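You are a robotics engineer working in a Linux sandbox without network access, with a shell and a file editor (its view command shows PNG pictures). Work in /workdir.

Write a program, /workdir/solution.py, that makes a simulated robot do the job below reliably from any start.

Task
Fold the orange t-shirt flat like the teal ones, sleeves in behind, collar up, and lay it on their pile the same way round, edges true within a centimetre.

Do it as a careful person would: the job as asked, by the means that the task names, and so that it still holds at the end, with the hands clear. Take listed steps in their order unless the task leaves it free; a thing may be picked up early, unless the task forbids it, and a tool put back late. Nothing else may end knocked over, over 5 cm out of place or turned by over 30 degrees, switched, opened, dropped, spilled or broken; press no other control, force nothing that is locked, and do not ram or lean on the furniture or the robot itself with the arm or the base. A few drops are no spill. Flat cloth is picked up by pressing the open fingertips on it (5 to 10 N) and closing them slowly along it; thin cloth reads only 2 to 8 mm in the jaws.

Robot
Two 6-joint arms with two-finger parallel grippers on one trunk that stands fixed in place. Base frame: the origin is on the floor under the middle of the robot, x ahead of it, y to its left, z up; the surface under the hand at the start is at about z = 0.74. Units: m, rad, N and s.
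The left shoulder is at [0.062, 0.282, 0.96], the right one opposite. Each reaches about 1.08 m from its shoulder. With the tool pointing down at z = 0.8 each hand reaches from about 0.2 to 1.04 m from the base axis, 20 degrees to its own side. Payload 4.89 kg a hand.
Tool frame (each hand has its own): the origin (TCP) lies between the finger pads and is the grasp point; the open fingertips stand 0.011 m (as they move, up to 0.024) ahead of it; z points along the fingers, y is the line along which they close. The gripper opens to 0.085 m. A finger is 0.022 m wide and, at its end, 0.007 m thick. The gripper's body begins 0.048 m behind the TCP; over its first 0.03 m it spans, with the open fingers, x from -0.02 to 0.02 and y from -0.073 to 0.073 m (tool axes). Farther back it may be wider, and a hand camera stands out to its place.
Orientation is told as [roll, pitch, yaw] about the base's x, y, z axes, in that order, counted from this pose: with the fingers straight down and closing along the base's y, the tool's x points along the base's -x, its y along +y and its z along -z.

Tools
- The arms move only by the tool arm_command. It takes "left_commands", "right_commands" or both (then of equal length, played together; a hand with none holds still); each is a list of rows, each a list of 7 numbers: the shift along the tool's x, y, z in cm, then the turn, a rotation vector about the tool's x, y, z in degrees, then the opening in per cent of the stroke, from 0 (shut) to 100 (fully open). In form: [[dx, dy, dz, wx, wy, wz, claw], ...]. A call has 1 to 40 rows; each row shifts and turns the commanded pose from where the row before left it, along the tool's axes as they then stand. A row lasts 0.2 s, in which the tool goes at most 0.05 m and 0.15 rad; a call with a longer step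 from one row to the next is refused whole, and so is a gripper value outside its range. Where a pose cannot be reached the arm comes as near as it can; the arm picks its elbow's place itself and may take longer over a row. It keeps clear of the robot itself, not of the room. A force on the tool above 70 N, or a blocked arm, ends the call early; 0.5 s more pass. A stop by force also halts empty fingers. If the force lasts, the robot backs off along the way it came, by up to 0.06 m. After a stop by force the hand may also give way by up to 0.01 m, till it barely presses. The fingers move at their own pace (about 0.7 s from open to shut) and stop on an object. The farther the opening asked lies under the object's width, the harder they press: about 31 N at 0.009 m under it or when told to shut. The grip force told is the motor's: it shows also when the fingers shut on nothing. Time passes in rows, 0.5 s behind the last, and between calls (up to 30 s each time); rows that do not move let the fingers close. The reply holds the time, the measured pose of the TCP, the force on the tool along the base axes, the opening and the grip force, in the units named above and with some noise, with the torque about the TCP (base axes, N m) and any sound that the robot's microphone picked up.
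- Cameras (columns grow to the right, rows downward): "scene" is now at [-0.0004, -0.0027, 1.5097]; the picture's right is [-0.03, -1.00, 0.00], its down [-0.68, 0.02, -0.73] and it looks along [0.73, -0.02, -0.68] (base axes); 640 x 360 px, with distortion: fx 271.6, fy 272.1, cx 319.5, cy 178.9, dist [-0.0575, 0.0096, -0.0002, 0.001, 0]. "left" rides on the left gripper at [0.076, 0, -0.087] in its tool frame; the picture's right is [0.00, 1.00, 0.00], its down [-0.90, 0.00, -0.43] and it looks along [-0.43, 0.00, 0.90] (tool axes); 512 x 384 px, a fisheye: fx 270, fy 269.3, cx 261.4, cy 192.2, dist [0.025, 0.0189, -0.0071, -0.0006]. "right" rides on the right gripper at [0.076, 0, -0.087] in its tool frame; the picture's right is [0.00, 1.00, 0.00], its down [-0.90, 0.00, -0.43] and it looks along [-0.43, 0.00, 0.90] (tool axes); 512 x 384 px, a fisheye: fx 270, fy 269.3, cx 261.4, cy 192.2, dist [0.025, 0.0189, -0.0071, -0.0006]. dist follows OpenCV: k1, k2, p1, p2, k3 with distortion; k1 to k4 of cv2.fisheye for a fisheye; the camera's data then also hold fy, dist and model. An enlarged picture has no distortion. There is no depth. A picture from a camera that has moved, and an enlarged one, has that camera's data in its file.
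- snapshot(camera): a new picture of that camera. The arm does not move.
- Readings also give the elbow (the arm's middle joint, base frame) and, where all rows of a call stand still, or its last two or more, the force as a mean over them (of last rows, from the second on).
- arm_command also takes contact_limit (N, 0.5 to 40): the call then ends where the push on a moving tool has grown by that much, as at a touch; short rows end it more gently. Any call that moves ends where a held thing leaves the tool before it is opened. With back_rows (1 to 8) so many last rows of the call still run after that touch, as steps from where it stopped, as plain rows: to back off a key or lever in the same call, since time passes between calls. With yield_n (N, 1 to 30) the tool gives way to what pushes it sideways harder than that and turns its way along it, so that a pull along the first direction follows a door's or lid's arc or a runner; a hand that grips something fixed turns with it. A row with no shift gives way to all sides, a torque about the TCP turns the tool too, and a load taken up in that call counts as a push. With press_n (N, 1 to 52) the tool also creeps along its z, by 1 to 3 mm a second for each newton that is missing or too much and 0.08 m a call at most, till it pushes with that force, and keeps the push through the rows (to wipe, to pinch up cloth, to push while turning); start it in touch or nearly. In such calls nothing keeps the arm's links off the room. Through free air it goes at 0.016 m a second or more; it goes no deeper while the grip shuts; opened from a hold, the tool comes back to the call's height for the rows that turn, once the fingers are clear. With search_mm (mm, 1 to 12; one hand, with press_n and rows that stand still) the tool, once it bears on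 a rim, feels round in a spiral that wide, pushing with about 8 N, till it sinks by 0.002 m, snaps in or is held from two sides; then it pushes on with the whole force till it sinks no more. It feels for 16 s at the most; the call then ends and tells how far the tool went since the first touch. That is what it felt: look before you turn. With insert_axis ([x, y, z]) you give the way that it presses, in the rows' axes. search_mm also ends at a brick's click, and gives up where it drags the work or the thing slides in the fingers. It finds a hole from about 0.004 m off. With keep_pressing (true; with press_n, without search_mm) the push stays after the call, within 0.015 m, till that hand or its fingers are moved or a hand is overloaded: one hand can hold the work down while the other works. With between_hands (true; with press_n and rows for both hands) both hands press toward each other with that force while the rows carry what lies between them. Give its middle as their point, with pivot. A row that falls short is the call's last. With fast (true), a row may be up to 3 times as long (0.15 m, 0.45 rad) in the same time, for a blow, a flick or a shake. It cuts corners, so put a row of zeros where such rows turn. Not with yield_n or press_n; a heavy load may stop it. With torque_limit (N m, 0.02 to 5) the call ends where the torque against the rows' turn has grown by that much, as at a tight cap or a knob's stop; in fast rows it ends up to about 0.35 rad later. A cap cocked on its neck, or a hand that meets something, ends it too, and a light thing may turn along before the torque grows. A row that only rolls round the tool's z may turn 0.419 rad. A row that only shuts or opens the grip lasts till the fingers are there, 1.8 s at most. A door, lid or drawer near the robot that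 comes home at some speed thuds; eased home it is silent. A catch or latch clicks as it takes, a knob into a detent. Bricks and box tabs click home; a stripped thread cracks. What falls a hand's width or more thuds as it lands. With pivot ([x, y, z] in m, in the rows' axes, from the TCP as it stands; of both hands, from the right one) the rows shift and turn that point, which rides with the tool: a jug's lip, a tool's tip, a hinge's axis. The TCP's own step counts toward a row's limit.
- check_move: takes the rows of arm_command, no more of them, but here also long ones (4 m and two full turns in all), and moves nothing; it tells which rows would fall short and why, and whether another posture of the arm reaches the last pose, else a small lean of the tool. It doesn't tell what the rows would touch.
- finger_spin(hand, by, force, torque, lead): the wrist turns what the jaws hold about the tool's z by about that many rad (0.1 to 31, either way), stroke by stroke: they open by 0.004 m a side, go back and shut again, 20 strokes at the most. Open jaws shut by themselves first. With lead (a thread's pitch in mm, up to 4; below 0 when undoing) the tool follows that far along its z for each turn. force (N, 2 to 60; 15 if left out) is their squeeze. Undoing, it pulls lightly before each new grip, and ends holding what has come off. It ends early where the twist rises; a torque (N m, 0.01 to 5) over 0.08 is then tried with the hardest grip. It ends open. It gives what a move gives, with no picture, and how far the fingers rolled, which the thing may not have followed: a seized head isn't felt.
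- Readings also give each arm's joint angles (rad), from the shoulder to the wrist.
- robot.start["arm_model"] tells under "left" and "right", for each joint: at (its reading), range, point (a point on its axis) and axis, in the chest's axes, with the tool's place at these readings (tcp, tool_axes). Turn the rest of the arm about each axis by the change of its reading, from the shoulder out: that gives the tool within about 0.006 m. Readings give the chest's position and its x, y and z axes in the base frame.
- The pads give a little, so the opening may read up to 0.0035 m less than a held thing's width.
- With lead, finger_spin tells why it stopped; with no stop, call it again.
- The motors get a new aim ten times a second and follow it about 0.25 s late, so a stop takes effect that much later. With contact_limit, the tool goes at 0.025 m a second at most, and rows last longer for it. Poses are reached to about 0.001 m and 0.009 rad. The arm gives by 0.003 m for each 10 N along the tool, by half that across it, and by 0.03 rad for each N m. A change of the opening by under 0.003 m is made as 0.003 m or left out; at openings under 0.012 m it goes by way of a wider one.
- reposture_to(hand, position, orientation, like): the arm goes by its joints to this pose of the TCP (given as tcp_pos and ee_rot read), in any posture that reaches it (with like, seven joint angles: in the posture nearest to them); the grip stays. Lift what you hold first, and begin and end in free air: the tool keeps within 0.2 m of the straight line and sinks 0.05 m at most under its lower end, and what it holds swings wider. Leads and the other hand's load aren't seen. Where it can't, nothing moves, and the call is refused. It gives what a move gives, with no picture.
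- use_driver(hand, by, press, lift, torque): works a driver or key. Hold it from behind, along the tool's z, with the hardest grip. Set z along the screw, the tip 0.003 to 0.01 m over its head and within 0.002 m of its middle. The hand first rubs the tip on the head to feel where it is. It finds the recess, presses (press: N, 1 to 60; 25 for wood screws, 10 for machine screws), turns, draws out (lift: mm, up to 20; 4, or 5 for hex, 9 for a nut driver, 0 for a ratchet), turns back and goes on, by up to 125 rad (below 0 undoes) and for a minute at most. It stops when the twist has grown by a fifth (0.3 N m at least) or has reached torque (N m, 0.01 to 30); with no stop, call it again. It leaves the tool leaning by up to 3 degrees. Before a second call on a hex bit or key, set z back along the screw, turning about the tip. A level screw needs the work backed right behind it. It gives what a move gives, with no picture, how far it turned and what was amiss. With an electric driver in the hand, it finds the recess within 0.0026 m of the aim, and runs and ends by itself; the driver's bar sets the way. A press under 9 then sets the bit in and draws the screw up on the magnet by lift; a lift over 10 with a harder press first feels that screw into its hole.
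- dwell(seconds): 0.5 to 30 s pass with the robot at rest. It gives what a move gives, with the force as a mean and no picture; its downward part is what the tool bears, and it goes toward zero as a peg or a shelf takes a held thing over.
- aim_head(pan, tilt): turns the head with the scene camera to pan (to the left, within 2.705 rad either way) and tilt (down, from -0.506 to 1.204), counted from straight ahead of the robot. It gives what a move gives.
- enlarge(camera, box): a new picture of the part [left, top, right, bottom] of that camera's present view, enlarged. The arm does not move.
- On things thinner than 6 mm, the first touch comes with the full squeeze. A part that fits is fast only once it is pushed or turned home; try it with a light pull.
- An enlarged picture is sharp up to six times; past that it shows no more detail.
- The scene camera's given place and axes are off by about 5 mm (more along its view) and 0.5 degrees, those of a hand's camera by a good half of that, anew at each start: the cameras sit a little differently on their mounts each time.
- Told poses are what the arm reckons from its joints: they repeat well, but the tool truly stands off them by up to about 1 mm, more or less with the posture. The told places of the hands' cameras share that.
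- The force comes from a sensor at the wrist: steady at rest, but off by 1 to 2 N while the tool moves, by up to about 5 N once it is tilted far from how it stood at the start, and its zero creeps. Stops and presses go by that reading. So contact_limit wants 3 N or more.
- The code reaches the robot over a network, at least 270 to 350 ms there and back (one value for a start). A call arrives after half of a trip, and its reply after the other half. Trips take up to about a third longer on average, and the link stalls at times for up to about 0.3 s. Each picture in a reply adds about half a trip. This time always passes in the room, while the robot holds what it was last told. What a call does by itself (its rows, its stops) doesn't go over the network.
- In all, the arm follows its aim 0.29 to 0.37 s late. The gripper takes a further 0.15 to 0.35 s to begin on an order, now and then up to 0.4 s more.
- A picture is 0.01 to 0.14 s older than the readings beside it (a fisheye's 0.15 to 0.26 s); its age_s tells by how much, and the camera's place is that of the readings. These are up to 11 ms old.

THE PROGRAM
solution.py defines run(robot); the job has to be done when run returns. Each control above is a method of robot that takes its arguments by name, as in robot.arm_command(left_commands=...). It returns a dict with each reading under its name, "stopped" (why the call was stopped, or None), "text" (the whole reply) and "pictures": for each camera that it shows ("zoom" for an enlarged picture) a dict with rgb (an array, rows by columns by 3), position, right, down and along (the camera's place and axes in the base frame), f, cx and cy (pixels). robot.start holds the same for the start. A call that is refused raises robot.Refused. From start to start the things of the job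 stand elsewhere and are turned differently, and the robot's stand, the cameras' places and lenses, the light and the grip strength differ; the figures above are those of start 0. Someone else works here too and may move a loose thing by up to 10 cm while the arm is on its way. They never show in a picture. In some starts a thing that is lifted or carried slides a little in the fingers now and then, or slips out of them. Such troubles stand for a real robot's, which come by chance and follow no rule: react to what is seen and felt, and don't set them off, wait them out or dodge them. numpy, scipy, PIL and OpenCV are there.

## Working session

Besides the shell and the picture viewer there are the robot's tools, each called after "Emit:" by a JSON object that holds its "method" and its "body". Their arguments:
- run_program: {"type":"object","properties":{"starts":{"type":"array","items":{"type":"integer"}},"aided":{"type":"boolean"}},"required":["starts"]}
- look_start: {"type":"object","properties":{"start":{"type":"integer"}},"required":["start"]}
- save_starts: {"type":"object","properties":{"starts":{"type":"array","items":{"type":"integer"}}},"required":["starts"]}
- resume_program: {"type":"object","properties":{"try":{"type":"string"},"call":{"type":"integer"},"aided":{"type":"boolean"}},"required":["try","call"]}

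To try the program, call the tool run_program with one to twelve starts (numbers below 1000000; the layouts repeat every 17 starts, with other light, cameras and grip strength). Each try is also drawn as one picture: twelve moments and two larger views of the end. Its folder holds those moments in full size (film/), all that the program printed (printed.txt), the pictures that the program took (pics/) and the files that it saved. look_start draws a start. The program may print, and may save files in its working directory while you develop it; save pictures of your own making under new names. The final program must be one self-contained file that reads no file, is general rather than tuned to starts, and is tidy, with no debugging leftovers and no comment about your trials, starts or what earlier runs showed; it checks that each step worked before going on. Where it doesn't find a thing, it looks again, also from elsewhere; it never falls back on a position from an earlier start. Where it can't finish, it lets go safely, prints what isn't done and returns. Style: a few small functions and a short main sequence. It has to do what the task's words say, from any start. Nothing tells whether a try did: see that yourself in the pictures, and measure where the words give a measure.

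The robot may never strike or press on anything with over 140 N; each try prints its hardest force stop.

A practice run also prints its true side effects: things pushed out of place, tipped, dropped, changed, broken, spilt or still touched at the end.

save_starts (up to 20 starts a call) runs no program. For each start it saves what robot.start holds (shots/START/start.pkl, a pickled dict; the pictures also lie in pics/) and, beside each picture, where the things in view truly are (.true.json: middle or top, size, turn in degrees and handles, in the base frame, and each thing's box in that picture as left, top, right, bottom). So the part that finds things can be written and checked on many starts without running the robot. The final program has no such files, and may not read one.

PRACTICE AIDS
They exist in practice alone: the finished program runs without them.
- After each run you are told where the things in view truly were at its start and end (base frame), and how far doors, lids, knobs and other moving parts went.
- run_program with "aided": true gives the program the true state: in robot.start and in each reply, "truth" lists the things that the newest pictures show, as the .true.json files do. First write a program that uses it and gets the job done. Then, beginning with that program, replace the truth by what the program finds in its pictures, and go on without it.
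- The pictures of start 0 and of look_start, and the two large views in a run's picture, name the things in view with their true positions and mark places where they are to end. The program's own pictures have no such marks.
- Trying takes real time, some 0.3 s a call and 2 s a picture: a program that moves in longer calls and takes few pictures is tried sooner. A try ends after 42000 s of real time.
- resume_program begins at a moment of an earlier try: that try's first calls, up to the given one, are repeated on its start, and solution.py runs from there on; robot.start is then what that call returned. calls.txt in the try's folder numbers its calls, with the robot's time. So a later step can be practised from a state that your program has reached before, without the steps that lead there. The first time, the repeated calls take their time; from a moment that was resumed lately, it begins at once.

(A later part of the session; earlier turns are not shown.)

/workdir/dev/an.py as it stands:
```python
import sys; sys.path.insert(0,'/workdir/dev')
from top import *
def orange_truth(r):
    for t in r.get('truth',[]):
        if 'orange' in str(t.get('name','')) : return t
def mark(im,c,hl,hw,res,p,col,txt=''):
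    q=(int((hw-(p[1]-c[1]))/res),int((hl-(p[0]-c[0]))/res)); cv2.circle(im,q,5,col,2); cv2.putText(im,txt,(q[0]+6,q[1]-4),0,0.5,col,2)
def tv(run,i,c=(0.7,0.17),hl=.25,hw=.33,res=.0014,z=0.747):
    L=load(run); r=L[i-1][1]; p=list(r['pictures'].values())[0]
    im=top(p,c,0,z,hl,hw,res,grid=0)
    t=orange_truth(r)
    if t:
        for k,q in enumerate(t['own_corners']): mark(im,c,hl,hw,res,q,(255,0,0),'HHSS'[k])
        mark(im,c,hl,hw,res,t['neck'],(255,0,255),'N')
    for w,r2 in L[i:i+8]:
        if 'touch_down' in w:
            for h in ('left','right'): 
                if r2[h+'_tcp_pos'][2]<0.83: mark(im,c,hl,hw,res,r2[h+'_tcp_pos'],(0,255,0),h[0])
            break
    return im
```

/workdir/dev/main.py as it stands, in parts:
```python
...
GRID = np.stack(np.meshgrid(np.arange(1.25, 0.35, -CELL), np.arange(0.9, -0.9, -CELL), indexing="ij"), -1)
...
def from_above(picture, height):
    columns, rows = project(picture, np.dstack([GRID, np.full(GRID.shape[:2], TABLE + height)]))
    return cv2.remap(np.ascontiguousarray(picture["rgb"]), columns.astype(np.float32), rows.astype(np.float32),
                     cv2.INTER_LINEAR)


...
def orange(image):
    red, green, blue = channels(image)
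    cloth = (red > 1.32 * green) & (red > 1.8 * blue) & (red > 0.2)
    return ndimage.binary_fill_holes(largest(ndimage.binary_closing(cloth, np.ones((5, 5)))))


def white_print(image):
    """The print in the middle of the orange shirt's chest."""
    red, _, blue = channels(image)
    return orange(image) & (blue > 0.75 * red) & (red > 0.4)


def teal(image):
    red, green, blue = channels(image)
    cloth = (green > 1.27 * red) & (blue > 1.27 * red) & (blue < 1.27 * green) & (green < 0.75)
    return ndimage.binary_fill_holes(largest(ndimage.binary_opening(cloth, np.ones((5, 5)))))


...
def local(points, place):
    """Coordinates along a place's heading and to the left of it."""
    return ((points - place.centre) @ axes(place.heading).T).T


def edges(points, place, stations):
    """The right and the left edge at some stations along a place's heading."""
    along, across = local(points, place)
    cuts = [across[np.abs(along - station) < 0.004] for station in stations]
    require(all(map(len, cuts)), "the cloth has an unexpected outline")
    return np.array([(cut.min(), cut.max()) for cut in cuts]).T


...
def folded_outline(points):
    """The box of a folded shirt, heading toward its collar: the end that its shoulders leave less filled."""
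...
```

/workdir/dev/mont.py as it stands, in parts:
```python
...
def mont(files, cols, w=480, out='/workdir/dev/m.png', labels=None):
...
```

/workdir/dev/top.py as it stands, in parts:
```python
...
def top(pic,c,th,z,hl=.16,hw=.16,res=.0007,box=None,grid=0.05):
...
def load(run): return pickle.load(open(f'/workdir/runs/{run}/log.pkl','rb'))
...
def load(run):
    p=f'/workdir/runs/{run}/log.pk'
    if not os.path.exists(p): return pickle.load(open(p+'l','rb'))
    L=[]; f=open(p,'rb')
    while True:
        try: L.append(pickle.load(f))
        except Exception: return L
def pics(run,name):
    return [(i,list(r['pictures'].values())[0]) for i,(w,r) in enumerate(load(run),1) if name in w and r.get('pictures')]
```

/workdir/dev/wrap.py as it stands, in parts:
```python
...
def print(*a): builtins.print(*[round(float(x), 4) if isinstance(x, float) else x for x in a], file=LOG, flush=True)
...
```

View /workdir/dev/m.png

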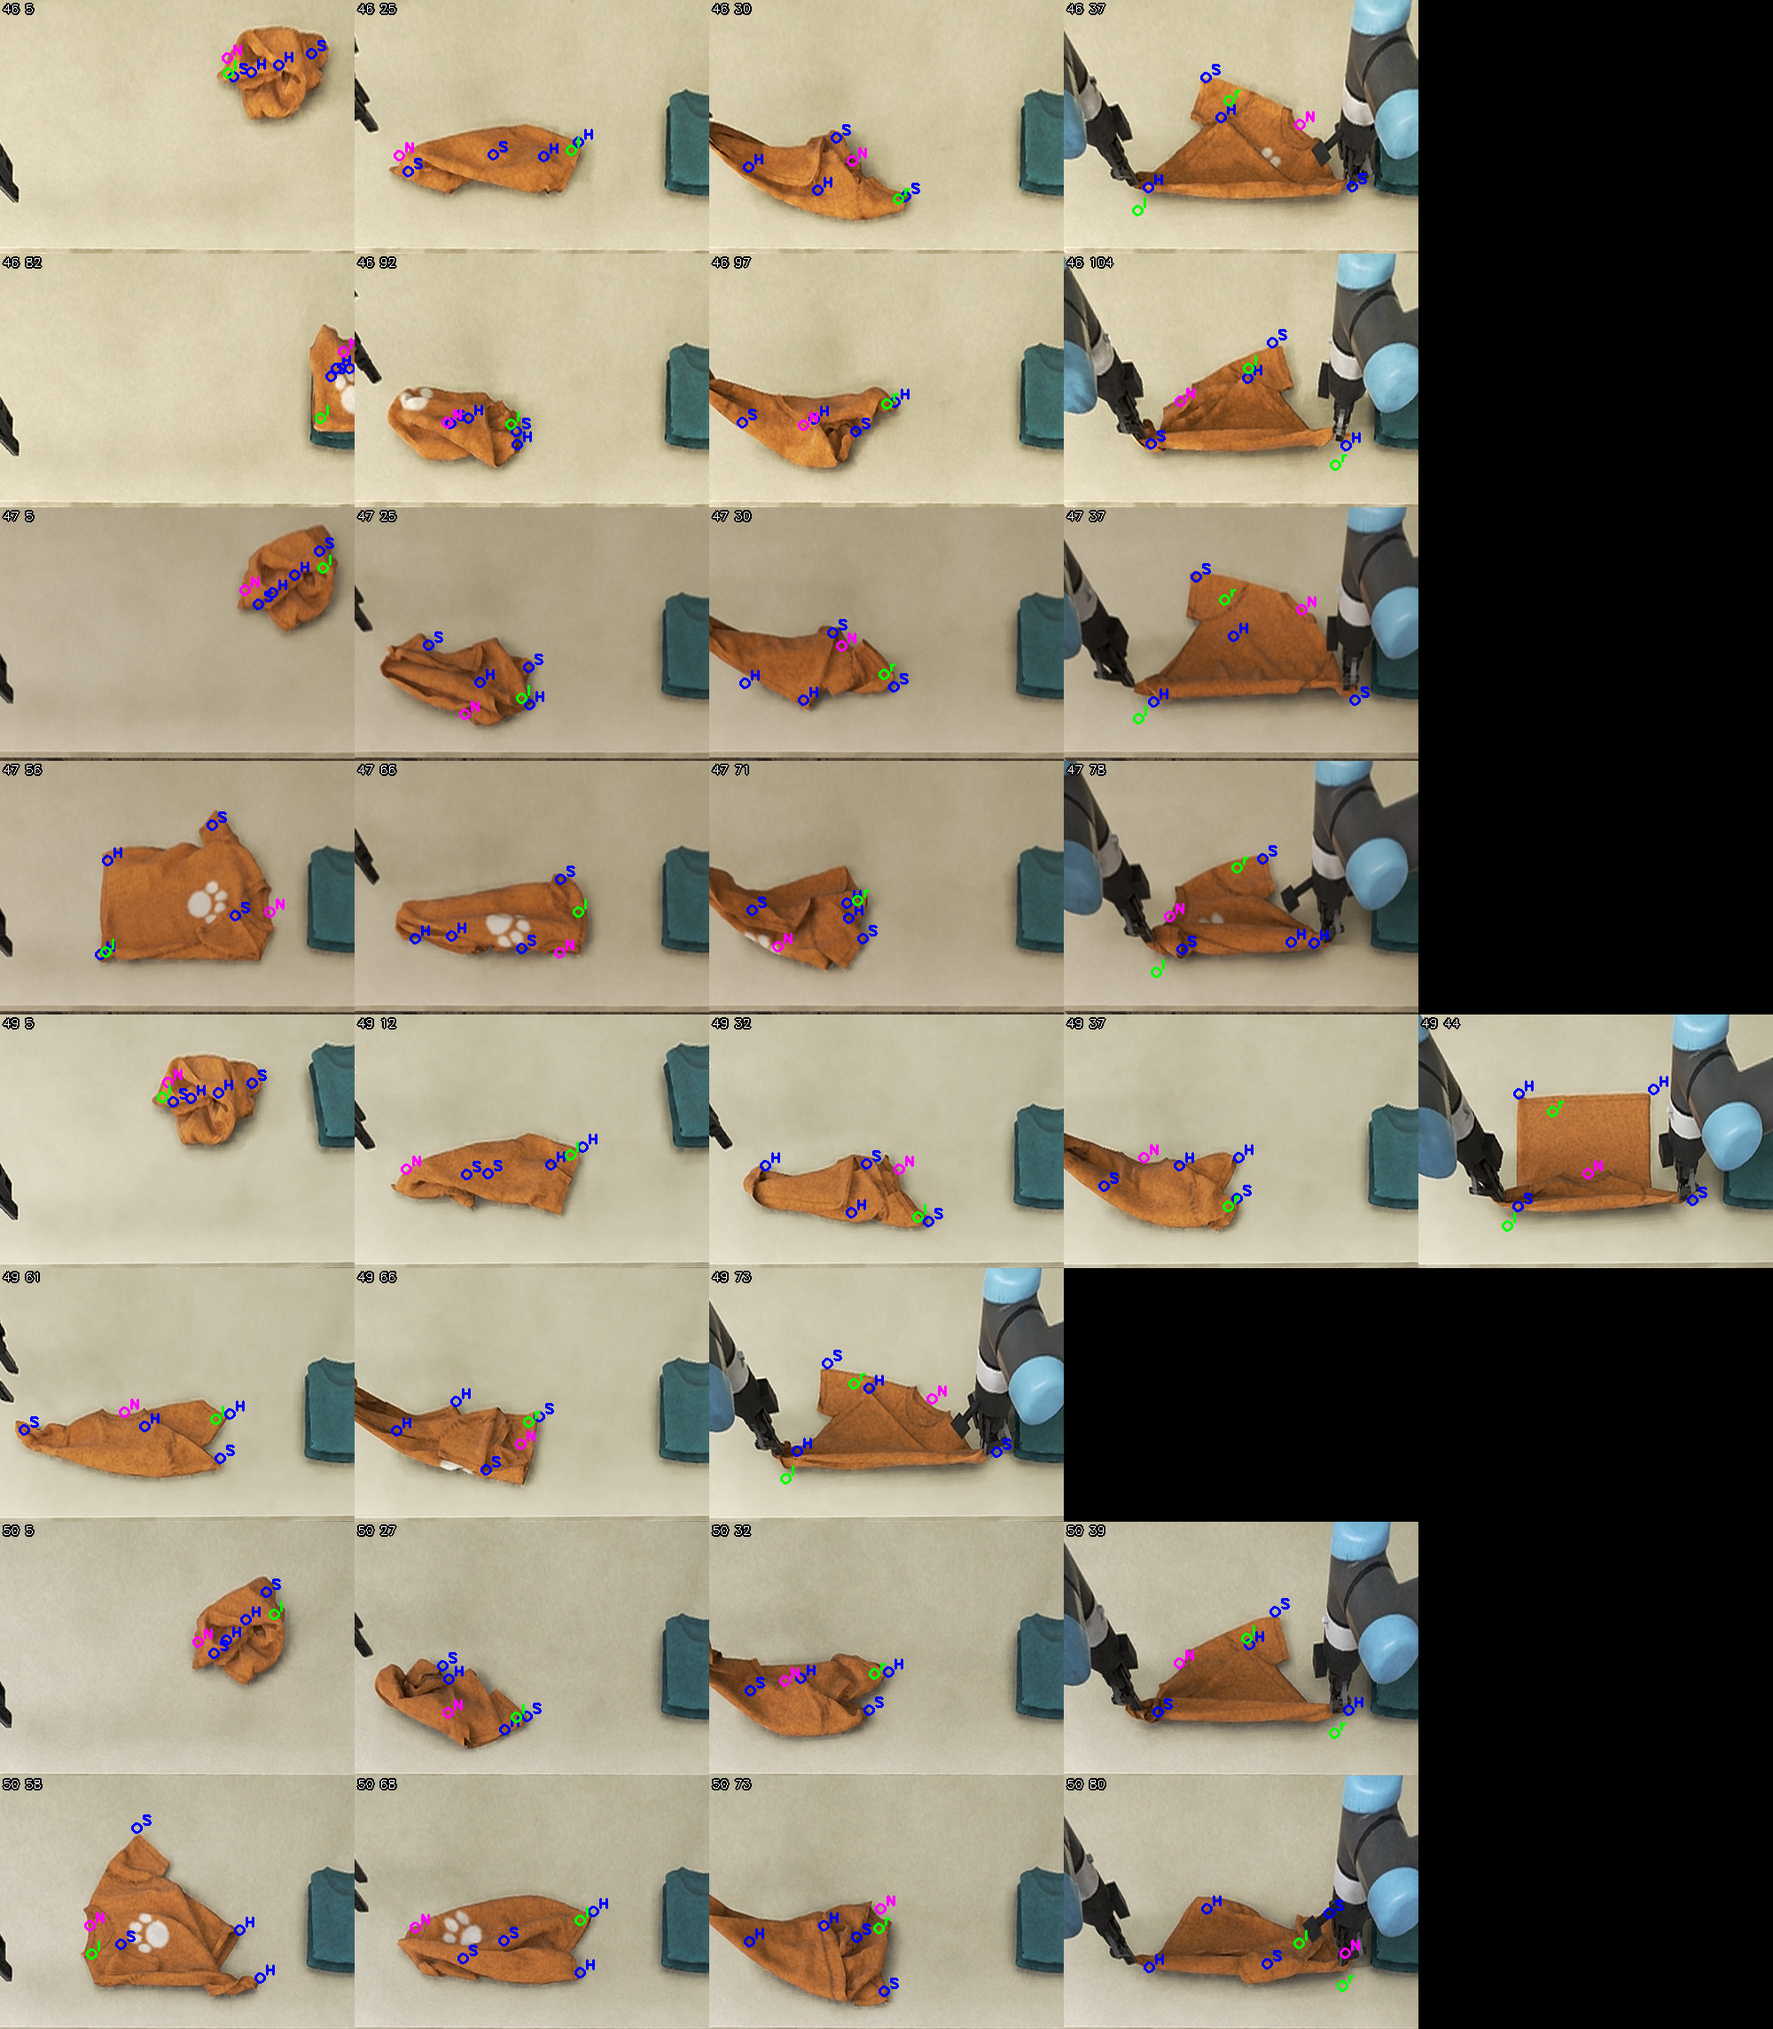

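```bash
cd /workdir; cat > dev/a5.py <<'EOF'
import sys,glob,re; sys.path.insert(0,'/workdir/dev')
from an import *
for R in sys.argv[1:]:
  for d in sorted(glob.glob(f'/workdir/runs/{R}_start*')):
    run=os.path.basename(d); L=load(run); s=''
    for i,(w,r) in enumerate(L,1):
        if 'pull_taut' in w:
            g=np.linalg.norm(np.array(r['left_tcp_pos'])-r['right_tcp_pos'])
            t=f"{w.split()[1][:8]} g={g:.3f}{'*' if r['stopped'] else ' '} y={r['left_ee_rot'][2]:+.2f},{r['right_ee_rot'][2]:+.2f} F={r['left_gripper_force']:.0f},{r['right_gripper_force']:.0f} w={r['left_gripper_width']*1e3:.1f},{r['right_gripper_width']*1e3:.1f}"
            if 'hold_opp' in w: s+=f"\n{run[9:]} {i:3d} "
            s+=t+' | '
    print(s,end='')
print()
EOF
python3 dev/a5.py 020 022
```

```text
17  21 hold_opp g=0.438  y=-1.22,+1.55 F=11,34 w=4.3,3.2 | lay_flat g=0.339* y=-1.57,-1.57 F=11,12 w=4.1,3.5 | fold_sid g=0.404* y=-1.66,+1.48 F=12,11 w=4.1,3.5 | 
18  21 hold_opp g=0.456  y=-1.14,+1.66 F=4,4 w=4.8,4.4 | lay_flat g=0.352* y=-1.57,-1.57 F=4,5 w=4.8,4.0 | fold_sid g=0.406* y=-1.66,+1.48 F=22,22 w=4.0,3.6 | 
19  21 hold_opp g=0.438  y=-1.39,+1.53 F=44,8 w=4.0,4.4 | lay_flat g=0.371* y=-1.57,-1.57 F=44,36 w=4.0,0.0 | 
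21  21 hold_opp g=0.426  y=-1.10,+1.38 F=13,41 w=4.4,2.8 | lay_flat g=0.348* y=-1.57,-1.57 F=12,10 w=4.4,2.3 | fold_sid g=0.411* y=-1.67,+1.47 F=12,8 w=3.7,3.7 | 
22  21 hold_opp g=0.489  y=-1.40,+1.45 F=43,10 w=2.0,4.0 | lay_flat g=0.370* y=-1.57,-1.58 F=44,35 w=2.0,0.0 | 
24  21 hold_opp g=0.476  y=-1.08,+1.44 F=12,13 w=3.9,4.3 | lay_flat g=0.372* y=-1.57,-1.57 F=11,10 w=3.5,3.5 | fold_sid g=0.415* y=-1.61,+1.54 F=13,15 w=3.1,3.5 | 
27  21 hold_opp g=0.478  y=-1.02,+1.31 F=10,8 w=3.9,3.9 | lay_flat g=0.357* y=-1.57,-1.57 F=8,11 w=3.6,3.9 | fold_sid g=0.408* y=-1.54,+1.59 F=8,35 w=3.9,3.6 | 
29  21 hold_opp g=0.462  y=-1.08,+1.57 F=3,4 w=5.1,4.4 | lay_flat g=0.413* y=-1.57,-1.57 F=17,22 w=0.0,2.4 | 
30  21 hold_opp g=0.390  y=-1.11,-1.02 F=15,10 w=3.6,5.2 | 
33  21 hold_opp g=0.463  y=-1.22,+1.28 F=9,10 w=4.0,4.9 | lay_flat g=0.350* y=-1.57,-1.57 F=9,5 w=4.0,3.2 | fold_sid g=0.411* y=-1.61,+1.55 F=5,7 w=4.3,3.6 | 
42  35 hold_opp g=0.488* y=-0.98,+1.42 F=5,4 w=4.9,4.3 | lay_flat g=0.369* y=-1.57,-1.57 F=4,22 w=4.3,2.0 | fold_sid g=0.406* y=-1.55,+1.60 F=22,22 w=3.6,3.2 | 
43  35 hold_opp g=0.498* y=-1.06,+1.26 F=4,4 w=4.0,4.8 | 
43  64 hold_opp g=0.479* y=-1.64,+1.04 F=4,24 w=5.3,4.8 | lay_flat g=0.373* y=+1.57,+1.57 F=2,23 w=4.0,4.8 | fold_sid g=0.405* y=-1.70,+1.45 F=24,24 w=3.5,4.4 | 
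44  35 hold_opp g=0.419* y=-1.86,+1.59 F=6,24 w=2.3,2.9 | lay_flat g=0.322* y=-1.58,-1.57 F=6,4 w=2.3,2.3 | 
44  76 hold_opp g=0.435* y=-1.29,+1.84 F=6,5 w=4.1,4.3 | 
45  42 hold_opp g=0.415* y=-1.29,+1.22 F=31,9 w=4.0,4.0 | lay_flat g=0.338* y=-1.57,-1.57 F=31,11 w=4.0,4.0 | 
45  83 hold_opp g=0.456* y=-1.00,+1.52 F=8,31 w=4.4,4.0 | lay_flat g=0.364* y=-1.57,-1.57 F=7,8 w=4.0,3.2 | fold_sid g=0.399  y=-1.54,+1.61 F=31,9 w=4.0,4.0 | 
46  35 hold_opp g=0.499  y=-1.29,-1.05 F=5,6 w=4.4,3.9 | lay_flat g=0.379  y=-1.57,-1.57 F=4,34 w=4.4,2.1 | fold_sid g=0.415* y=-1.56,+1.58 F=6,35 w=3.7,3.2 | 
46 102 hold_opp g=0.457* y=-1.46,+1.37 F=7,5 w=5.5,5.3 | lay_flat g=0.363* y=+1.57,+1.57 F=35,4 w=3.2,4.8 | 
47  35 hold_opp g=0.500  y=-1.76,+1.60 F=26,6 w=1.7,4.4 | lay_flat g=0.379  y=-1.57,-1.57 F=26,3 w=1.7,2.7 | 
47  76 hold_opp g=0.409* y=-1.46,-1.26 F=5,26 w=4.4,4.4 | lay_flat g=0.355* y=-1.57,-1.57 F=5,6 w=4.0,3.6 | 
48  35 hold_opp g=0.464* y=-1.56,+1.64 F=10,8 w=3.9,3.6 | 
48  65 hold_opp g=0.413* y=-1.25,+1.54 F=41,41 w=2.1,4.7 | lay_flat g=0.308* y=-1.57,-1.57 F=41,41 w=2.1,4.4 | 
49  42 hold_opp g=0.424* y=-1.74,+1.81 F=13,13 w=4.0,4.0 | 
49  71 hold_opp g=0.484* y=-1.39,-0.92 F=9,13 w=3.5,4.0 | 
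50  37 hold_opp g=0.456* y=-1.45,+1.75 F=22,22 w=3.5,5.1 | lay_flat g=0.358* y=+1.57,+1.57 F=8,22 w=3.5,4.9 | 
50  78 hold_opp g=0.487* y=-1.24,-1.11 F=2,22 w=2.7,4.1 | lay_flat g=0.277* y=+1.57,+1.58 F=22,22 w=3.2,1.9 | 
51  35 hold_opp g=0.477* y=-1.12,+1.35 F=5,5 w=4.8,4.4 | 
51  64 hold_opp g=0.475* y=-1.84,+1.47 F=26,5 w=2.0,4.4 | lay_flat g=0.371* y=+1.57,+1.57 F=3,5 w=4.4,4.4 | fold_sid g=0.401* y=-1.63,+1.51 F=4,26 w=4.0,4.0 | 
52  42 hold_opp g=0.468* y=-1.67,+1.35 F=10,13 w=4.0,4.0 | lay_flat g=0.355* y=+1.58,+1.57 F=9,12 w=4.4,4.0 | 
52  83 hold_opp g=0.487* y=-1.04,-1.02 F=9,35 w=2.9,4.8 | lay_flat g=0.381  y=-1.57,-1.57 F=8,6 w=2.3,2.9 | 
53  35 hold_opp g=0.498  y=-1.27,+1.17 F=5,6 w=4.3,4.9 | 
53  64 hold_opp g=0.473* y=-1.31,-1.08 F=3,5 w=4.9,4.9 | lay_flat g=0.351* y=+1.57,+1.57 F=6,5 w=4.3,4.3 | fold_sid g=0.402  y=-1.55,+1.58 F=24,24 w=3.6,3.2 | 
```

```bash
cd /workdir; sed -n '/^def fold_line/,/^def check/p' dev/main020.py | grep -vE '^\s*$' | cut -c1-170; for s in 17 18 21 24 27 33; do grep -E '^(strip|flat)' -A0 runs/020_start$s/log.txt | sed 's/np.float64//g; s/array//g' | cut -c1-220; done; grep -E 'snap|enla' runs/020_start17/log.txt | cut -c1-60
```

```text
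flat Place(centre=([0.816, 0.112]), heading=(-1.662036492039331)) [0.156 0.142] -0.2677 0.1323 0.0051
--
strip Outline(centre=([0.69 , 0.193]), heading=(-0.7678280866457876), length=(0.42409256409176116), width=([0.163, 0.161, 0.163, 0.164, 0.164, 0.167, 0.166, 0.166, 0.166, 0.164, 0.164, 0.163, 0.163, 0.163, 0.163])) 0.005
flat Place(centre=([0.792, 0.065]), heading=(-1.6593923244679418)) [0.16  0.148] -0.2645 0.1395 0.005
--
strip Outline(centre=([0.689, 0.194]), heading=(-0.774915545579806), length=(0.43009799896785206), width=([0.165, 0.166, 0.164, 0.163, 0.164, 0.163, 0.164, 0.164, 0.164, 0.163, 0.163, 0.164, 0.167, 0.167, 0.168])) 0.0052
flat Place(centre=([0.804, 0.107]), heading=(-1.6712730357084773)) [0.157 0.137] -0.2623 0.1357 0.0051
--
strip Outline(centre=([0.684, 0.19 ]), heading=(-0.7944337618424145), length=(0.4271612093564562), width=([0.153, 0.157, 0.16 , 0.161, 0.161, 0.161, 0.161, 0.161, 0.161, 0.161, 0.16 , 0.16 , 0.158, 0.16 , 0.157])) 0.0053
flat Place(centre=([0.789, 0.07 ]), heading=(-1.6046910684700857)) [0.151 0.148] -0.2737 0.1305 0.005
--
strip Outline(centre=([0.695, 0.192]), heading=(-0.7950852621658321), length=(0.4268711862983832), width=([0.163, 0.164, 0.164, 0.166, 0.166, 0.166, 0.166, 0.167, 0.167, 0.167, 0.164, 0.164, 0.164, 0.164, 0.161])) 0.0054
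flat Place(centre=([0.798, 0.065]), heading=(-1.5472989401265245)) [0.158 0.148] -0.2674 0.137 0.005
--
strip Outline(centre=([0.695, 0.186]), heading=(-0.795508941102772), length=(0.4236987103510608), width=([0.163, 0.163, 0.166, 0.166, 0.167, 0.167, 0.166, 0.166, 0.164, 0.164, 0.163, 0.161, 0.164, 0.164, 0.163])) 0.0052 
flat Place(centre=([0.796, 0.09 ]), heading=(-1.5990302240844732)) [0.153 0.151] -0.2675 0.1348 0.0052
--
strip Outline(centre=([0.698, 0.182]), heading=(-0.7899462831115404), length=(0.4279219360395561), width=([0.153, 0.158, 0.16 , 0.161, 0.163, 0.164, 0.164, 0.164, 0.163, 0.163, 0.161, 0.16 , 0.16 , 0.158, 0.158])) 0.0055
[3] enla run/search w11 t=None 
[4] enla find_shirt/search w14 t=None 
[11] enla find_shirt/search w1053 t=None 
[16] enla find_shirt/search w1629 t=None 
[23] enla find_shirt/search w3344 t=None 
[27] snap run/take_shoulder w4020 t=None 
[33] enla run/lay_flat w5345 t=None 
[38] snap fold_sides/near_fold_line w5570 t=None 
[49] snap run/look_at_strip w6313 t=None 
[50] enla run/search w6317 t=None 
[52] snap run/look_at_pile w6339 t=None 
[59] snap run/look_at_pile w6449 t=None 
[66] snap run/fold_onto_pile w8202 t=None 
[67] enla run/fold_onto_pile w8248 t=None 
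[72] snap run/check_on_pile w8816 t=None 
```

```bash
cd /workdir; sed -n '/^def near_fold_line/,$p' dev/main020.py | grep -vE '^\s*$' | cut -c1-170; cat > dev/a6.py <<'EOF'
import sys,glob,re; sys.path.insert(0,'/workdir/dev')
from an import *
import main as S
ims=[];labs=[]
for R in sys.argv[1:]:
  for d in sorted(glob.glob(f'/workdir/runs/{R}_start*')):
    run=os.path.basename(d); L=load(run)
    for i,p in pics(run,'check_on_pile'):
        j,q=[x for x in pics(run,'look') if x[0]<i and 'strip' not in L[x[0]-1][0] and 'check' not in L[x[0]-1][0]][-1]
        k,st=[x for x in pics(run,'strip') if x[0]<i][-1]
        pile=S.folded_outline(S.GRID[S.teal(S.from_above(q,0.032))])
        im=S.from_above(p,0.06); sh=S.GRID[S.orange(im)]; ch=S.GRID[S.white_print(im)]
        a,c=S.local(sh,pile); r,l=S.edges(sh,pile,np.linspace(-0.095,0.075,6))
        print(run,i,'pile',f'{pile.length:.3f} {pile.width.mean():.3f}','along',(np.array([a.min(),a.max()])*1e3).round(),'L',(l*1e3).round(),'R',(r*1e3).round(),'print',(S.local(ch,pile).mean(1)*1e3).round(),round(np.ptp(S.local(ch,pile)[1])*1e3))
        ims.append(top(p,pile.centre,pile.heading,0.742+0.06,.15,.15,.00075,box=(.229,.189))); labs.append(f'{run} {i}')
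mont(ims,5,400,labels=labs); print(len(ims))
EOF
python3 dev/a6.py 020 022
```

```text
def near_fold_line(arms, side):
    """The two ends of the line along which the near side of the flat shirt is to be folded."""
    arms.move(view("left", (0.74, MIDDLE), 0.5) | aside("right"), claw=100)
    shirt, paw = (GRID[mask] for mask in orange(from_above(arms.photo("left"))))
    require(area(paw) > 0.003, "the shirt does not lie face up")
    place, stations = Place(paw.mean(0), -side * QUARTER), np.linspace(-0.23, -0.08, 12)
    for _ in range(2):
        near = edges(shirt, place, stations)[int(side < 0)]
        place = Place(place.centre, place.heading + np.arctan(np.polyfit(stations, near, 1)[0]))
    half_widths = np.abs(edges(shirt, place, stations)).mean(1)
    along, across = local(shirt, place)
    line = along[np.abs(across + side * 0.085) < 0.005]
    print("flat", place, half_widths, line.min(), line.max(), area(paw))
    require(np.all(np.abs(half_widths - 0.155) < 0.03) and abs(np.ptp(line) - 0.41) < 0.035,
            "the shirt does not lie flat")
    ends = np.array([(line.min() + 0.012, -side * 0.085), (line.max() - 0.014, -side * 0.085)])
    return place.centre + ends[::side] @ axes(place.heading)
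def fold_sides(arms, side):
    """Lift the shirt by one fold line, so that this side falls behind, and lay it down over its other side."""
    left, right = near_fold_line(arms, side)
    place, gap = Place((left + right) / 2, angle_of(left - right) - QUARTER), np.linalg.norm(left - right)
    arms.pinch(span(place, gap, 0, 0), press=9)
    arms.move(span(place, gap, 0, 0.06), span(place, gap, 0.02, 0.25), span(place, gap, 0.02, 0.39))
    gap = arms.pull_taut(0.03) - 0.008
    place = Place(np.array([0.76, MIDDLE + 0.11 * side]), side * np.pi / 4)
    arms.move(span(place, gap, -0.19, 0.36))
    way = ((-0.17, 0.333, 0), (0, 0.163, 0), (-0.07, 0.127, 0.15), (-0.13, 0.06, 0.35), (-0.168, 0.014, 0.5))
    arms.move(*[span(place, gap, *stage) for stage in way], speed=0.15)
    arms.open(HANDS, 20)
    arms.move(span(place, gap, -0.203, 0.035, 0.5), span(place, gap, -0.22, 0.12, 0.5), speed=0.2)
    return Place(place.centre - 0.09 * axes(place.heading)[0], -place.heading)
def look_at_strip(arms, place):
    arms.move(view("left", place.centre, 0.38, place.heading - QUARTER) | aside("right"), claw=100)
    shirt, paw = (GRID[mask] for mask in orange(from_above(arms.photo("left"), 0.012)))
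    strip = outline(shirt, place.heading)
    print("strip", strip, area(paw), local(paw, strip).mean(1))
    require(abs(strip.length - 0.425) < 0.04 and np.all(np.abs(strip.width - 0.172) < 0.04)
            and area(paw) > 0.003 and abs(local(paw, strip)[1].mean()) < 0.025, "the sides are not folded neatly")
    return strip
def fold_onto_pile(arms, strip, pile):
    """Lift the strip across its middle and lay it, collar half on top, from the pile's far edge to its near edge."""
    fold = Place(strip.centre + (strip.length / 2 - 0.228) * axes(strip.heading)[0], strip.heading)
    def hands(place, ahead, height, lean=0.0, gap=HALF_GAP + 0.006):
        return span(place, gap, ahead, height, lean, splay=0.28)
    arms.move(hands(fold, 0, 0.14, gap=0.2), claw=HALF_CLAW)
    arms.pinch(hands(fold, 0, 0, gap=HALF_GAP), claw=HALF_CLAW, press=9)
    arms.move(*[hands(fold, *stage) for stage in ((0.01, 0.02), (0.11, 0.11), (0.16, 0.19), (0.16, 0.29))], speed=0.2)
    start, end = fold.centre + 0.16 * axes(fold.heading)[0], pile.centre + 0.125 * axes(pile.heading)[0]
    arms.move(*[hands(Place(start + share * (end - start), fold.heading + share * (pile.heading - fold.heading)), 0, 0.29)
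                for share in (1 / 3, 2 / 3, 1)], speed=0.15)
    arms.photo("right"); arms.close_up([300, 40, 500, 240])
    way = ((0.12, 0.225, 0), (0.01, 0.112, 0.35), (-0.095, 0.018, 0.65))
    arms.move(*[hands(pile, ahead, PILE + height, lean) for ahead, height, lean in way], speed=0.15)
    arms.open(HANDS, 22)
    arms.move(hands(pile, -0.135, PILE + 0.04, 0.65), hands(pile, -0.16, PILE + 0.12, 0.65, gap=0.2), speed=0.2)
def check_on_pile(arms, pile):
    arms.move(view("right", pile.centre, 0.36) | aside("left"), claw=100)
    shirt, paw = (GRID[mask] for mask in orange(from_above(arms.photo("right"), PILE + 0.018)))
    along, across = local(shirt, pile)
    print("packet", outline(shirt, pile.heading), along.min(), along.max(), across.min(), across.max(), area(paw))
# ---------------------------------------------------------------- the pile
def look_at_pile(arms, spot):
    arms.move(view("right", spot, 0.34), claw=100)
    pile = pile_outline(arms.photo("right"))
    print("pile", pile)
    return pile
def slide_pile(arms, start, goal, height):
    """Press the open fingers on top of the pile and slide it over the table as a whole."""
    def hand(share, lift=0.0):
        centre = start.centre + share * (goal.centre - start.centre)
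        heading = start.heading + share * (goal.heading - start.heading)
        return pose("right", over(centre - 0.03 * axes(heading)[0], lift), down(heading))
    arms.move(hand(0, height + 0.08), hand(0, height), claw=100)
    arms.touch_down(["right"], height)
    require(arms.state["stopped"] and arms.tip("right")[2] > TABLE + 0.01, "the pile is not under the hand")
    arms.move(*[arms.shifted(["right"], 0)] * 3, press_n=10)
    level = arms.tip("right")[2] - TABLE
    arms.move(*[hand(share, level) for share in (0.25, 0.5, 0.75, 1)], speed=0.08, press_n=10)
    arms.move(arms.shifted(["right"], [0, 0, 0.1]))
def run(robot):
    arms = Arms(robot)
    arms.move(aside(*HANDS))
    pile = search(arms, teal, "pile")
    home = None
    if pile[:, 1].max() > MIDDLE - 0.27:
        home = look_at_pile(arms, pile.mean(0))
        slide_pile(arms, home, DOCK, PILE)
        arms.move(aside("right"))
    hold_opposite_corners(arms)
    side = take_shoulder(arms)
    lay_flat(arms, side)
    place = fold_sides(arms, side)
    strip = look_at_strip(arms, place)
    if home is None:
        home = look_at_pile(arms, search(arms, teal, "pile").mean(0))
        slide_pile(arms, home, DOCK, PILE)
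    pile = look_at_pile(arms, DOCK.centre)
    fold_onto_pile(arms, strip, pile)
    check_on_pile(arms, pile)
    slide_pile(arms, pile, home, PILE + 0.04)
    check_on_pile(arms, home)
    arms.move(aside(*HANDS))
    arms.close_up([330, 90, 530, 230])
020_start17 72 pile 0.212 0.173 along [-112.  114.] L [85. 81. 83. 85. 83. 79.] R [ -83.  -85.  -91.  -99. -101. -103.] print [-23.   3.] 100
020_start18 72 pile 0.213 0.174 along [-114.  115.] L [85. 86. 88. 91. 96. 95.] R [ -86.  -85.  -90.  -95. -100. -103.] print [-37.   4.] 98Traceback (most recent call last):
  File "/workdir/dev/a6.py", line 13, in <module>
    a,c=S.local(sh,pile); r,l=S.edges(sh,pile,np.linspace(-0.095,0.075,6))
                              ~~~~~~~^^^^^^^^^^^^^^^^^^^^^^^^^^^^^^^^^^^^^
  File "/workdir/dev/main.py", line 304, in edges
    require(all(map(len, cuts)), "the cloth has an unexpected outline")
    ~~~~~~~^^^^^^^^^^^^^^^^^^^^^^^^^^^^^^^^^^^^^^^^^^^^^^^^^^^^^^^^^^^^
  File "/workdir/dev/main.py", line 38, in require
    raise Trouble(complaint)
main.Trouble: the cloth has an unexpected outline
```

View /workdir/dev/m.png

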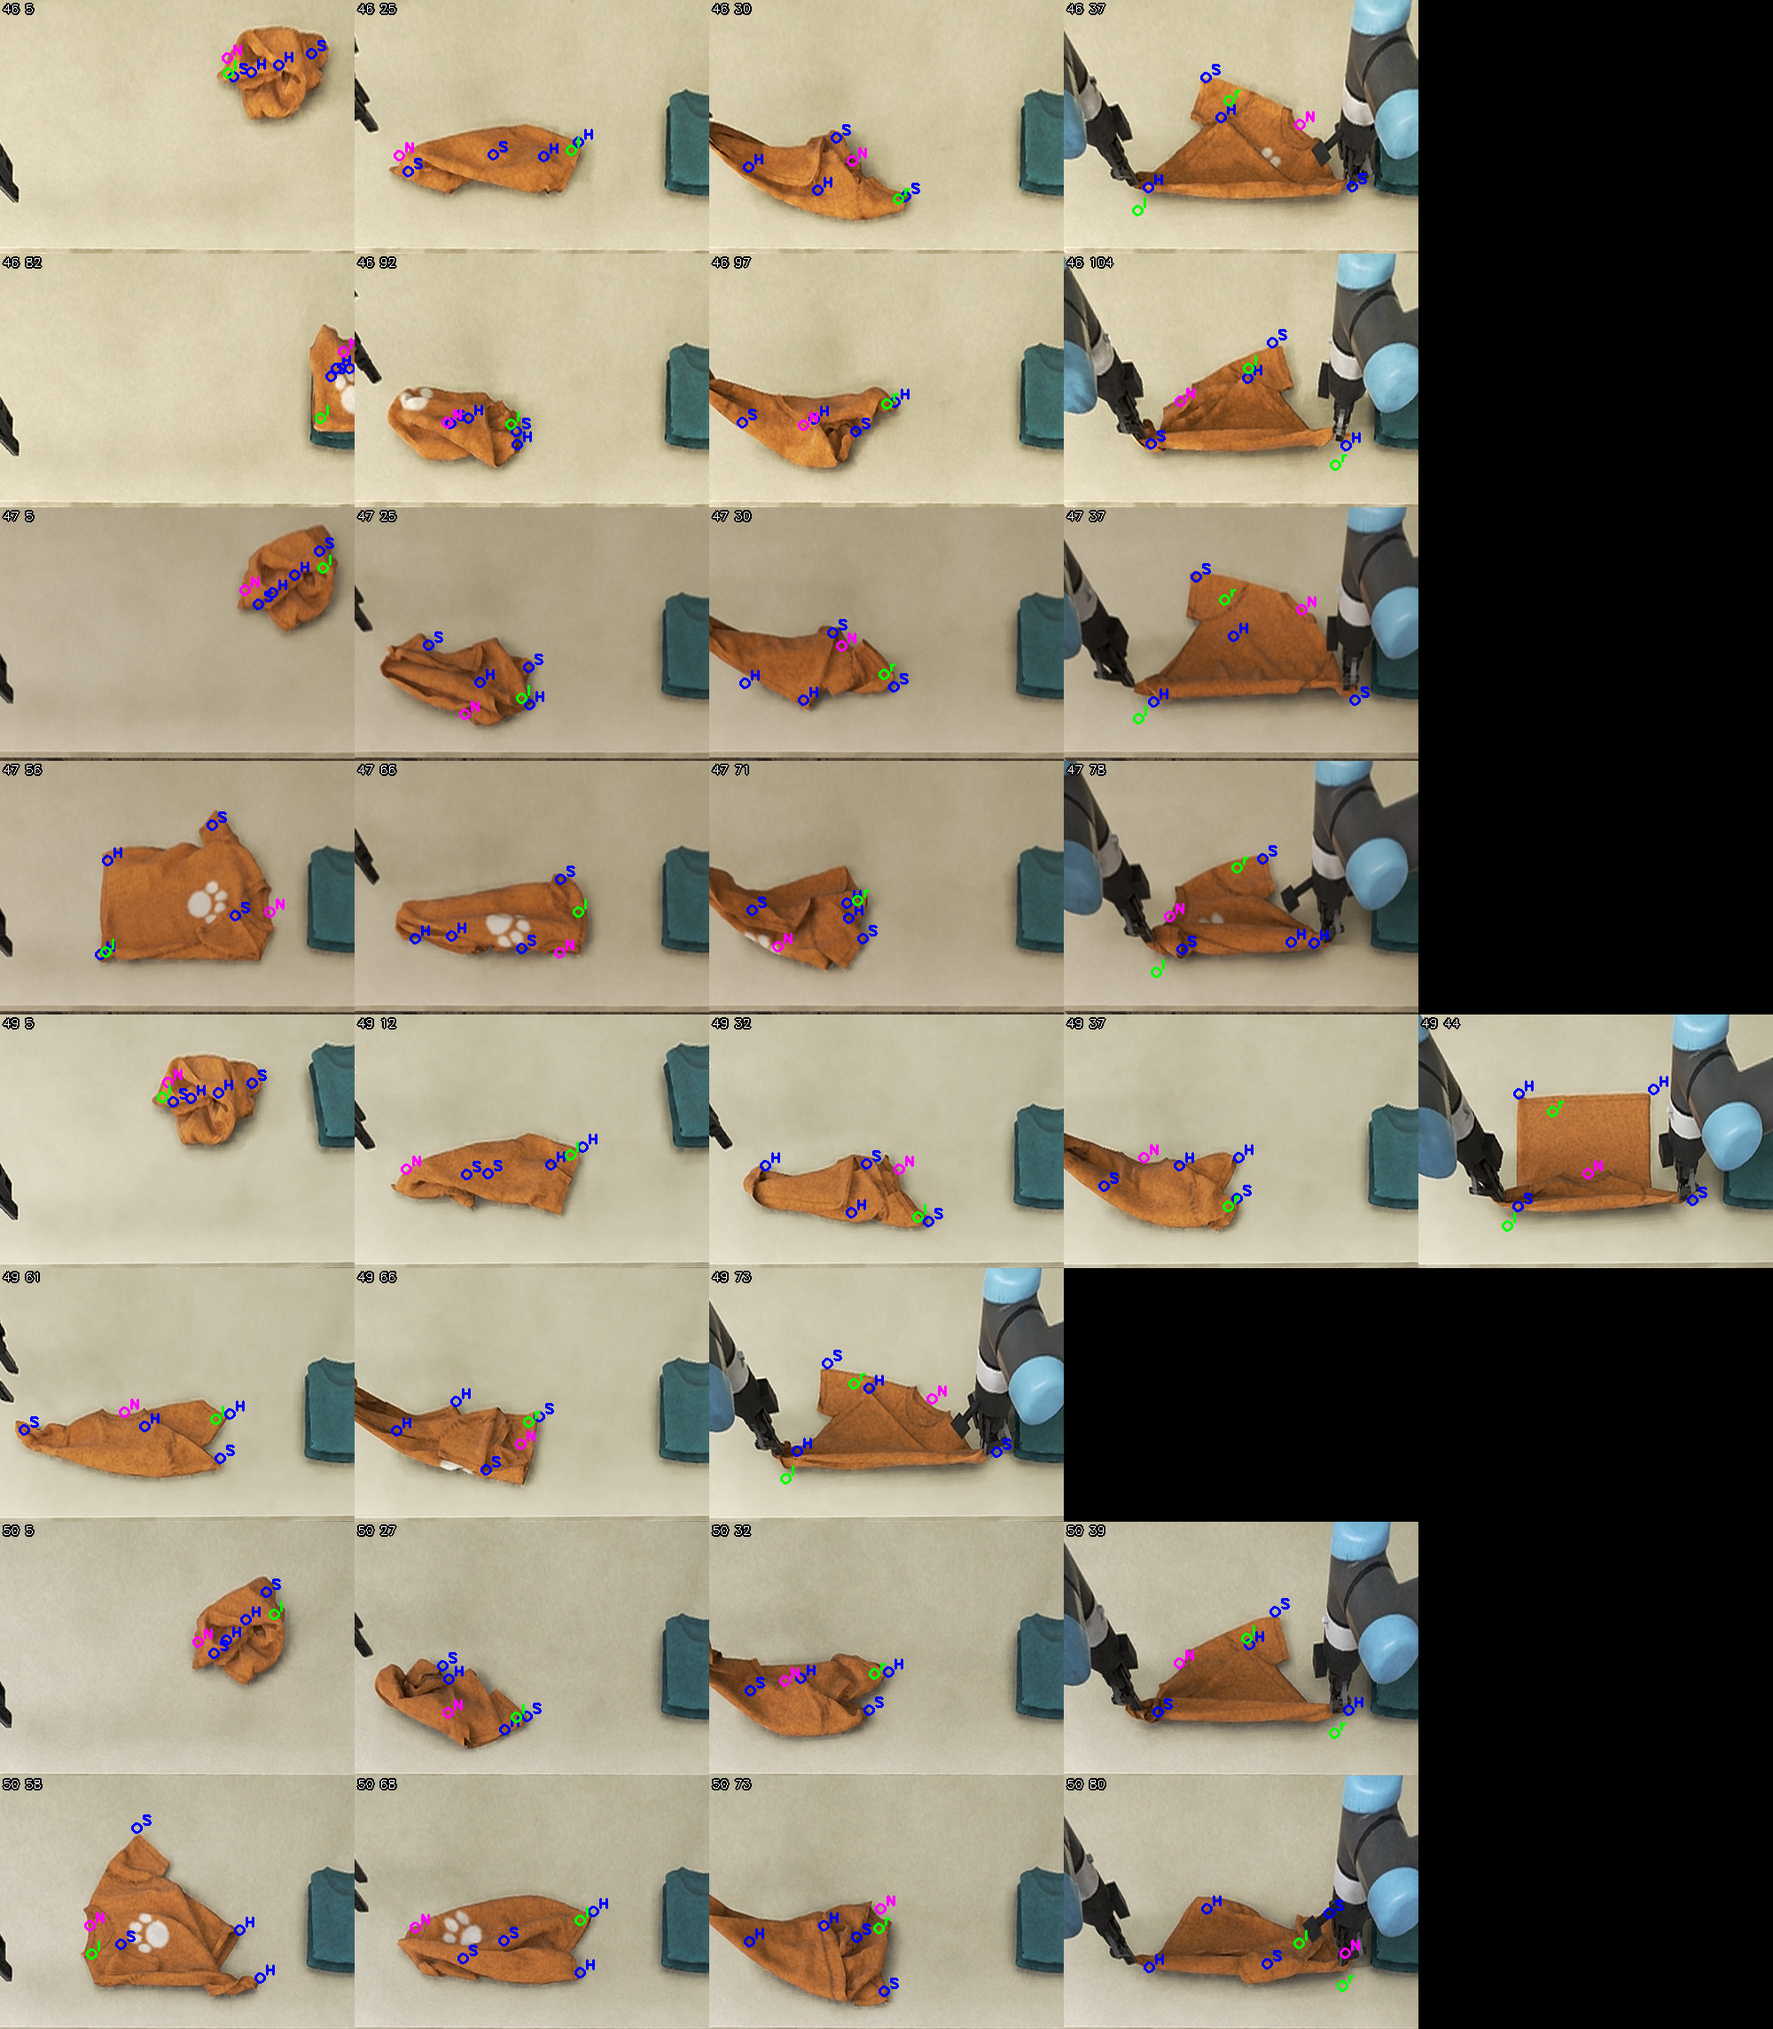

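```bash
cd /workdir; sed -i "s/for i,p in pics(run,'check_on_pile'):/for i,p in pics(run,'check_on_pile')[:1 if R=='020' else 9]:/" dev/a6.py; python3 dev/a6.py 020 022
```

```text
020_start17 72 pile 0.212 0.173 along [-112.  114.] L [85. 81. 83. 85. 83. 79.] R [ -83.  -85.  -91.  -99. -101. -103.] print [-23.   3.] 100
020_start18 72 pile 0.213 0.174 along [-114.  115.] L [85. 86. 88. 91. 96. 95.] R [ -86.  -85.  -90.  -95. -100. -103.] print [-37.   4.] 98
020_start21 72 pile 0.216 0.177 along [-130.  102.] L [89. 87. 91. 92. 90. 84.] R [-79. -83. -85. -90. -92. -94.] print [-46.   8.] 100
020_start24 72 pile 0.211 0.171 along [-117.  105.] L [78. 78. 82. 84. 83. 81.] R [ -84.  -90.  -92. -104. -101.  -99.] print [-33.   1.] 96
020_start27 72 pile 0.214 0.174 along [-117.  109.] L [ 85.  83.  91.  98. 100.  98.] R [ -81.  -85.  -93.  -98. -102. -102.] print [-37.  -2.] 98
020_start33 72 pile 0.216 0.175 along [-128.  104.] L [79. 80. 84. 91. 93. 91.] R [ -89.  -92. -100. -103. -107. -109.] print [-48.   3.] 100
022_start42 78 pile 0.214 0.174 along [-111.  111.] L [ 93.  93.  95.  98. 102.  96.] R [-83. -85. -89. -96. -98. -98.] print [-33.   6.] 100
022_start43 107 pile 0.212 0.173 along [-113.  117.] L [97. 94. 95. 94. 87. 79.] R [ -85.  -86.  -91. -104. -100.  -97.] print [-33.  11.] 96
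022_start46 78 pile 0.217 0.177 along [-112.  115.] L [ 96.  95.  99. 105. 110. 102.] R [ -84.  -85.  -93. -101. -102.  -96.] print [-36.   9.] 100
022_start51 107 pile 0.210 0.171 along [-109.  116.] L [97. 92. 94. 96. 94. 85.] R [ -81.  -84.  -94. -100.  -96.  -99.] print [-25.  17.] 96
10
```

View /workdir/dev/m.png

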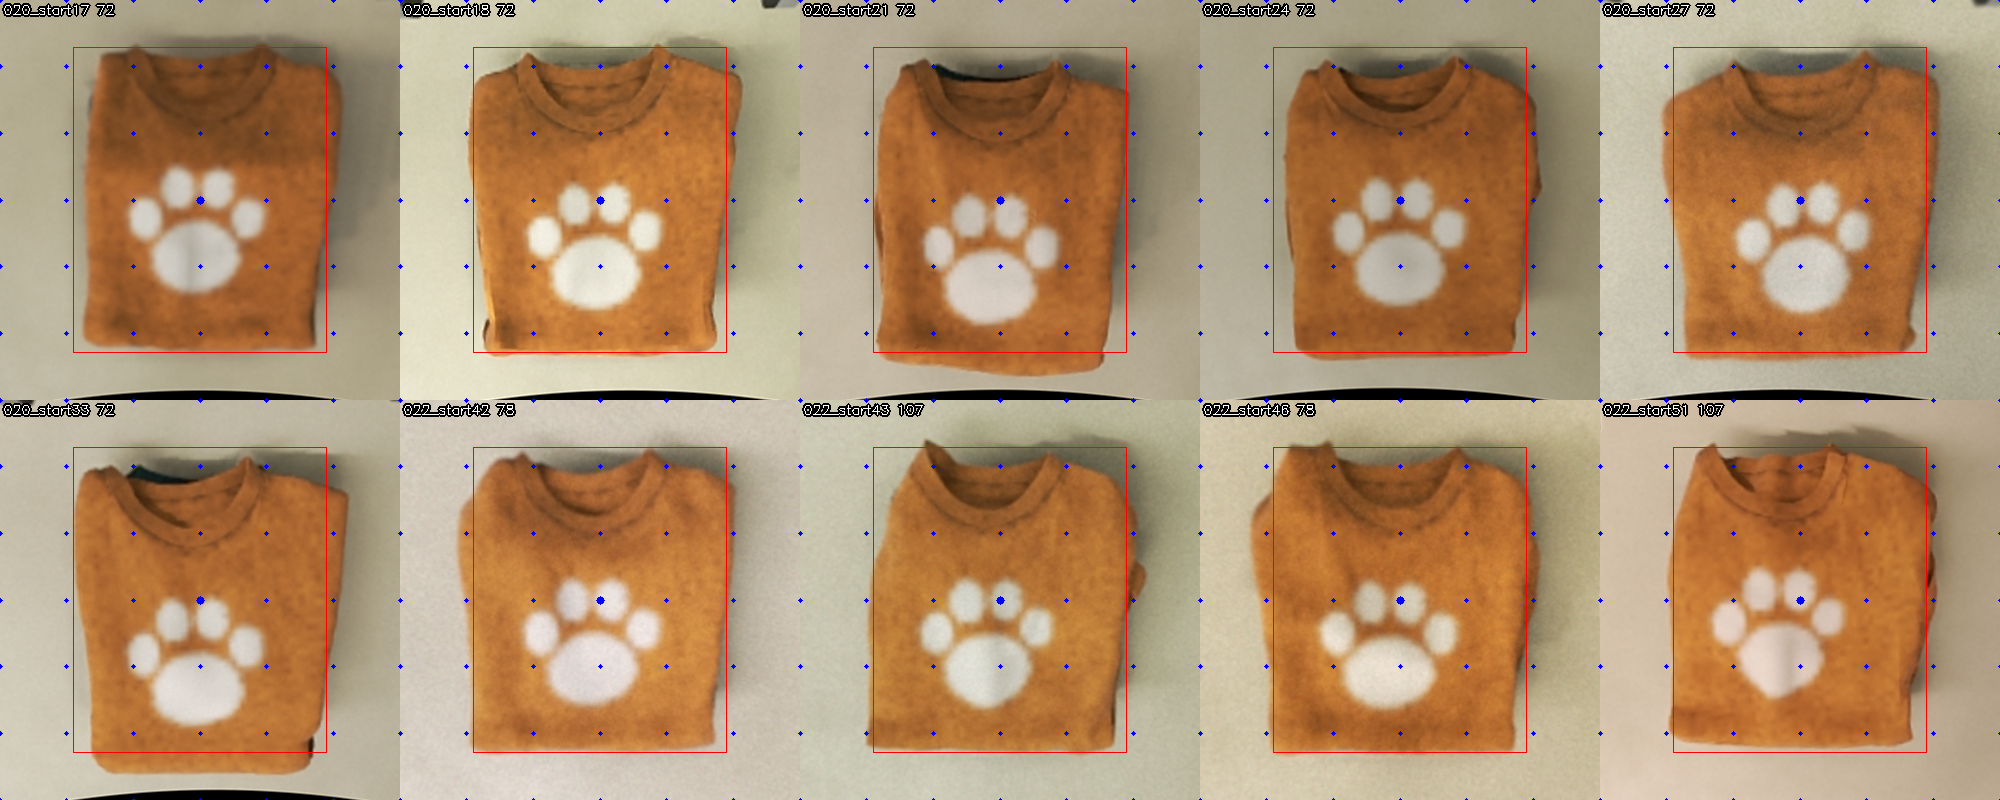

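```bash
cd /workdir; cat > dev/a7.py <<'EOF'
import sys,glob,re; sys.path.insert(0,'/workdir/dev')
from an import *
ims=[];labs=[]
for run in [f'020_start{s}' for s in (17,18,19,21,22,24,27,29,30,33)]+[f'022_start{s}' for s in (42,43,45,46,48,49,51,52,53)]:
    L=load(run)
    P=[i for i,(w,r) in enumerate(L,1) if r.get('pictures') and ('pinch_end/search' in w or 'find_shirt/search' in w)]
    y=[r['left_ee_rot'][2] for w,r in L if 'touch_down' in w and 'slide' not in w]
    ims.append(tv(run,P[0],c=orange_truth(L[P[0]-1][1])['middle'][:2] if 'middle' in orange_truth(L[P[0]-1][1]) else np.mean(orange_truth(L[P[0]-1][1])['own_corners'],0)[:2],hl=.15,hw=.25,res=.0015)); labs.append(f'{run[9:]} yaw {y[0]:.2f}')
    ims.append(tv(run,P[1],c=(0.65,0.25),hl=.15,hw=.25,res=.0015)); labs.append(f'{run[9:]} yaw {y[1]:.2f}')
    ims.append(tv(run,P[2],c=(0.65,0.3),hl=.15,hw=.25,res=.0015)); labs.append(f'{run[9:]}')
mont(ims,6,333,labels=labs); print(len(ims))
EOF
python3 dev/a7.py
```

```text
57
```

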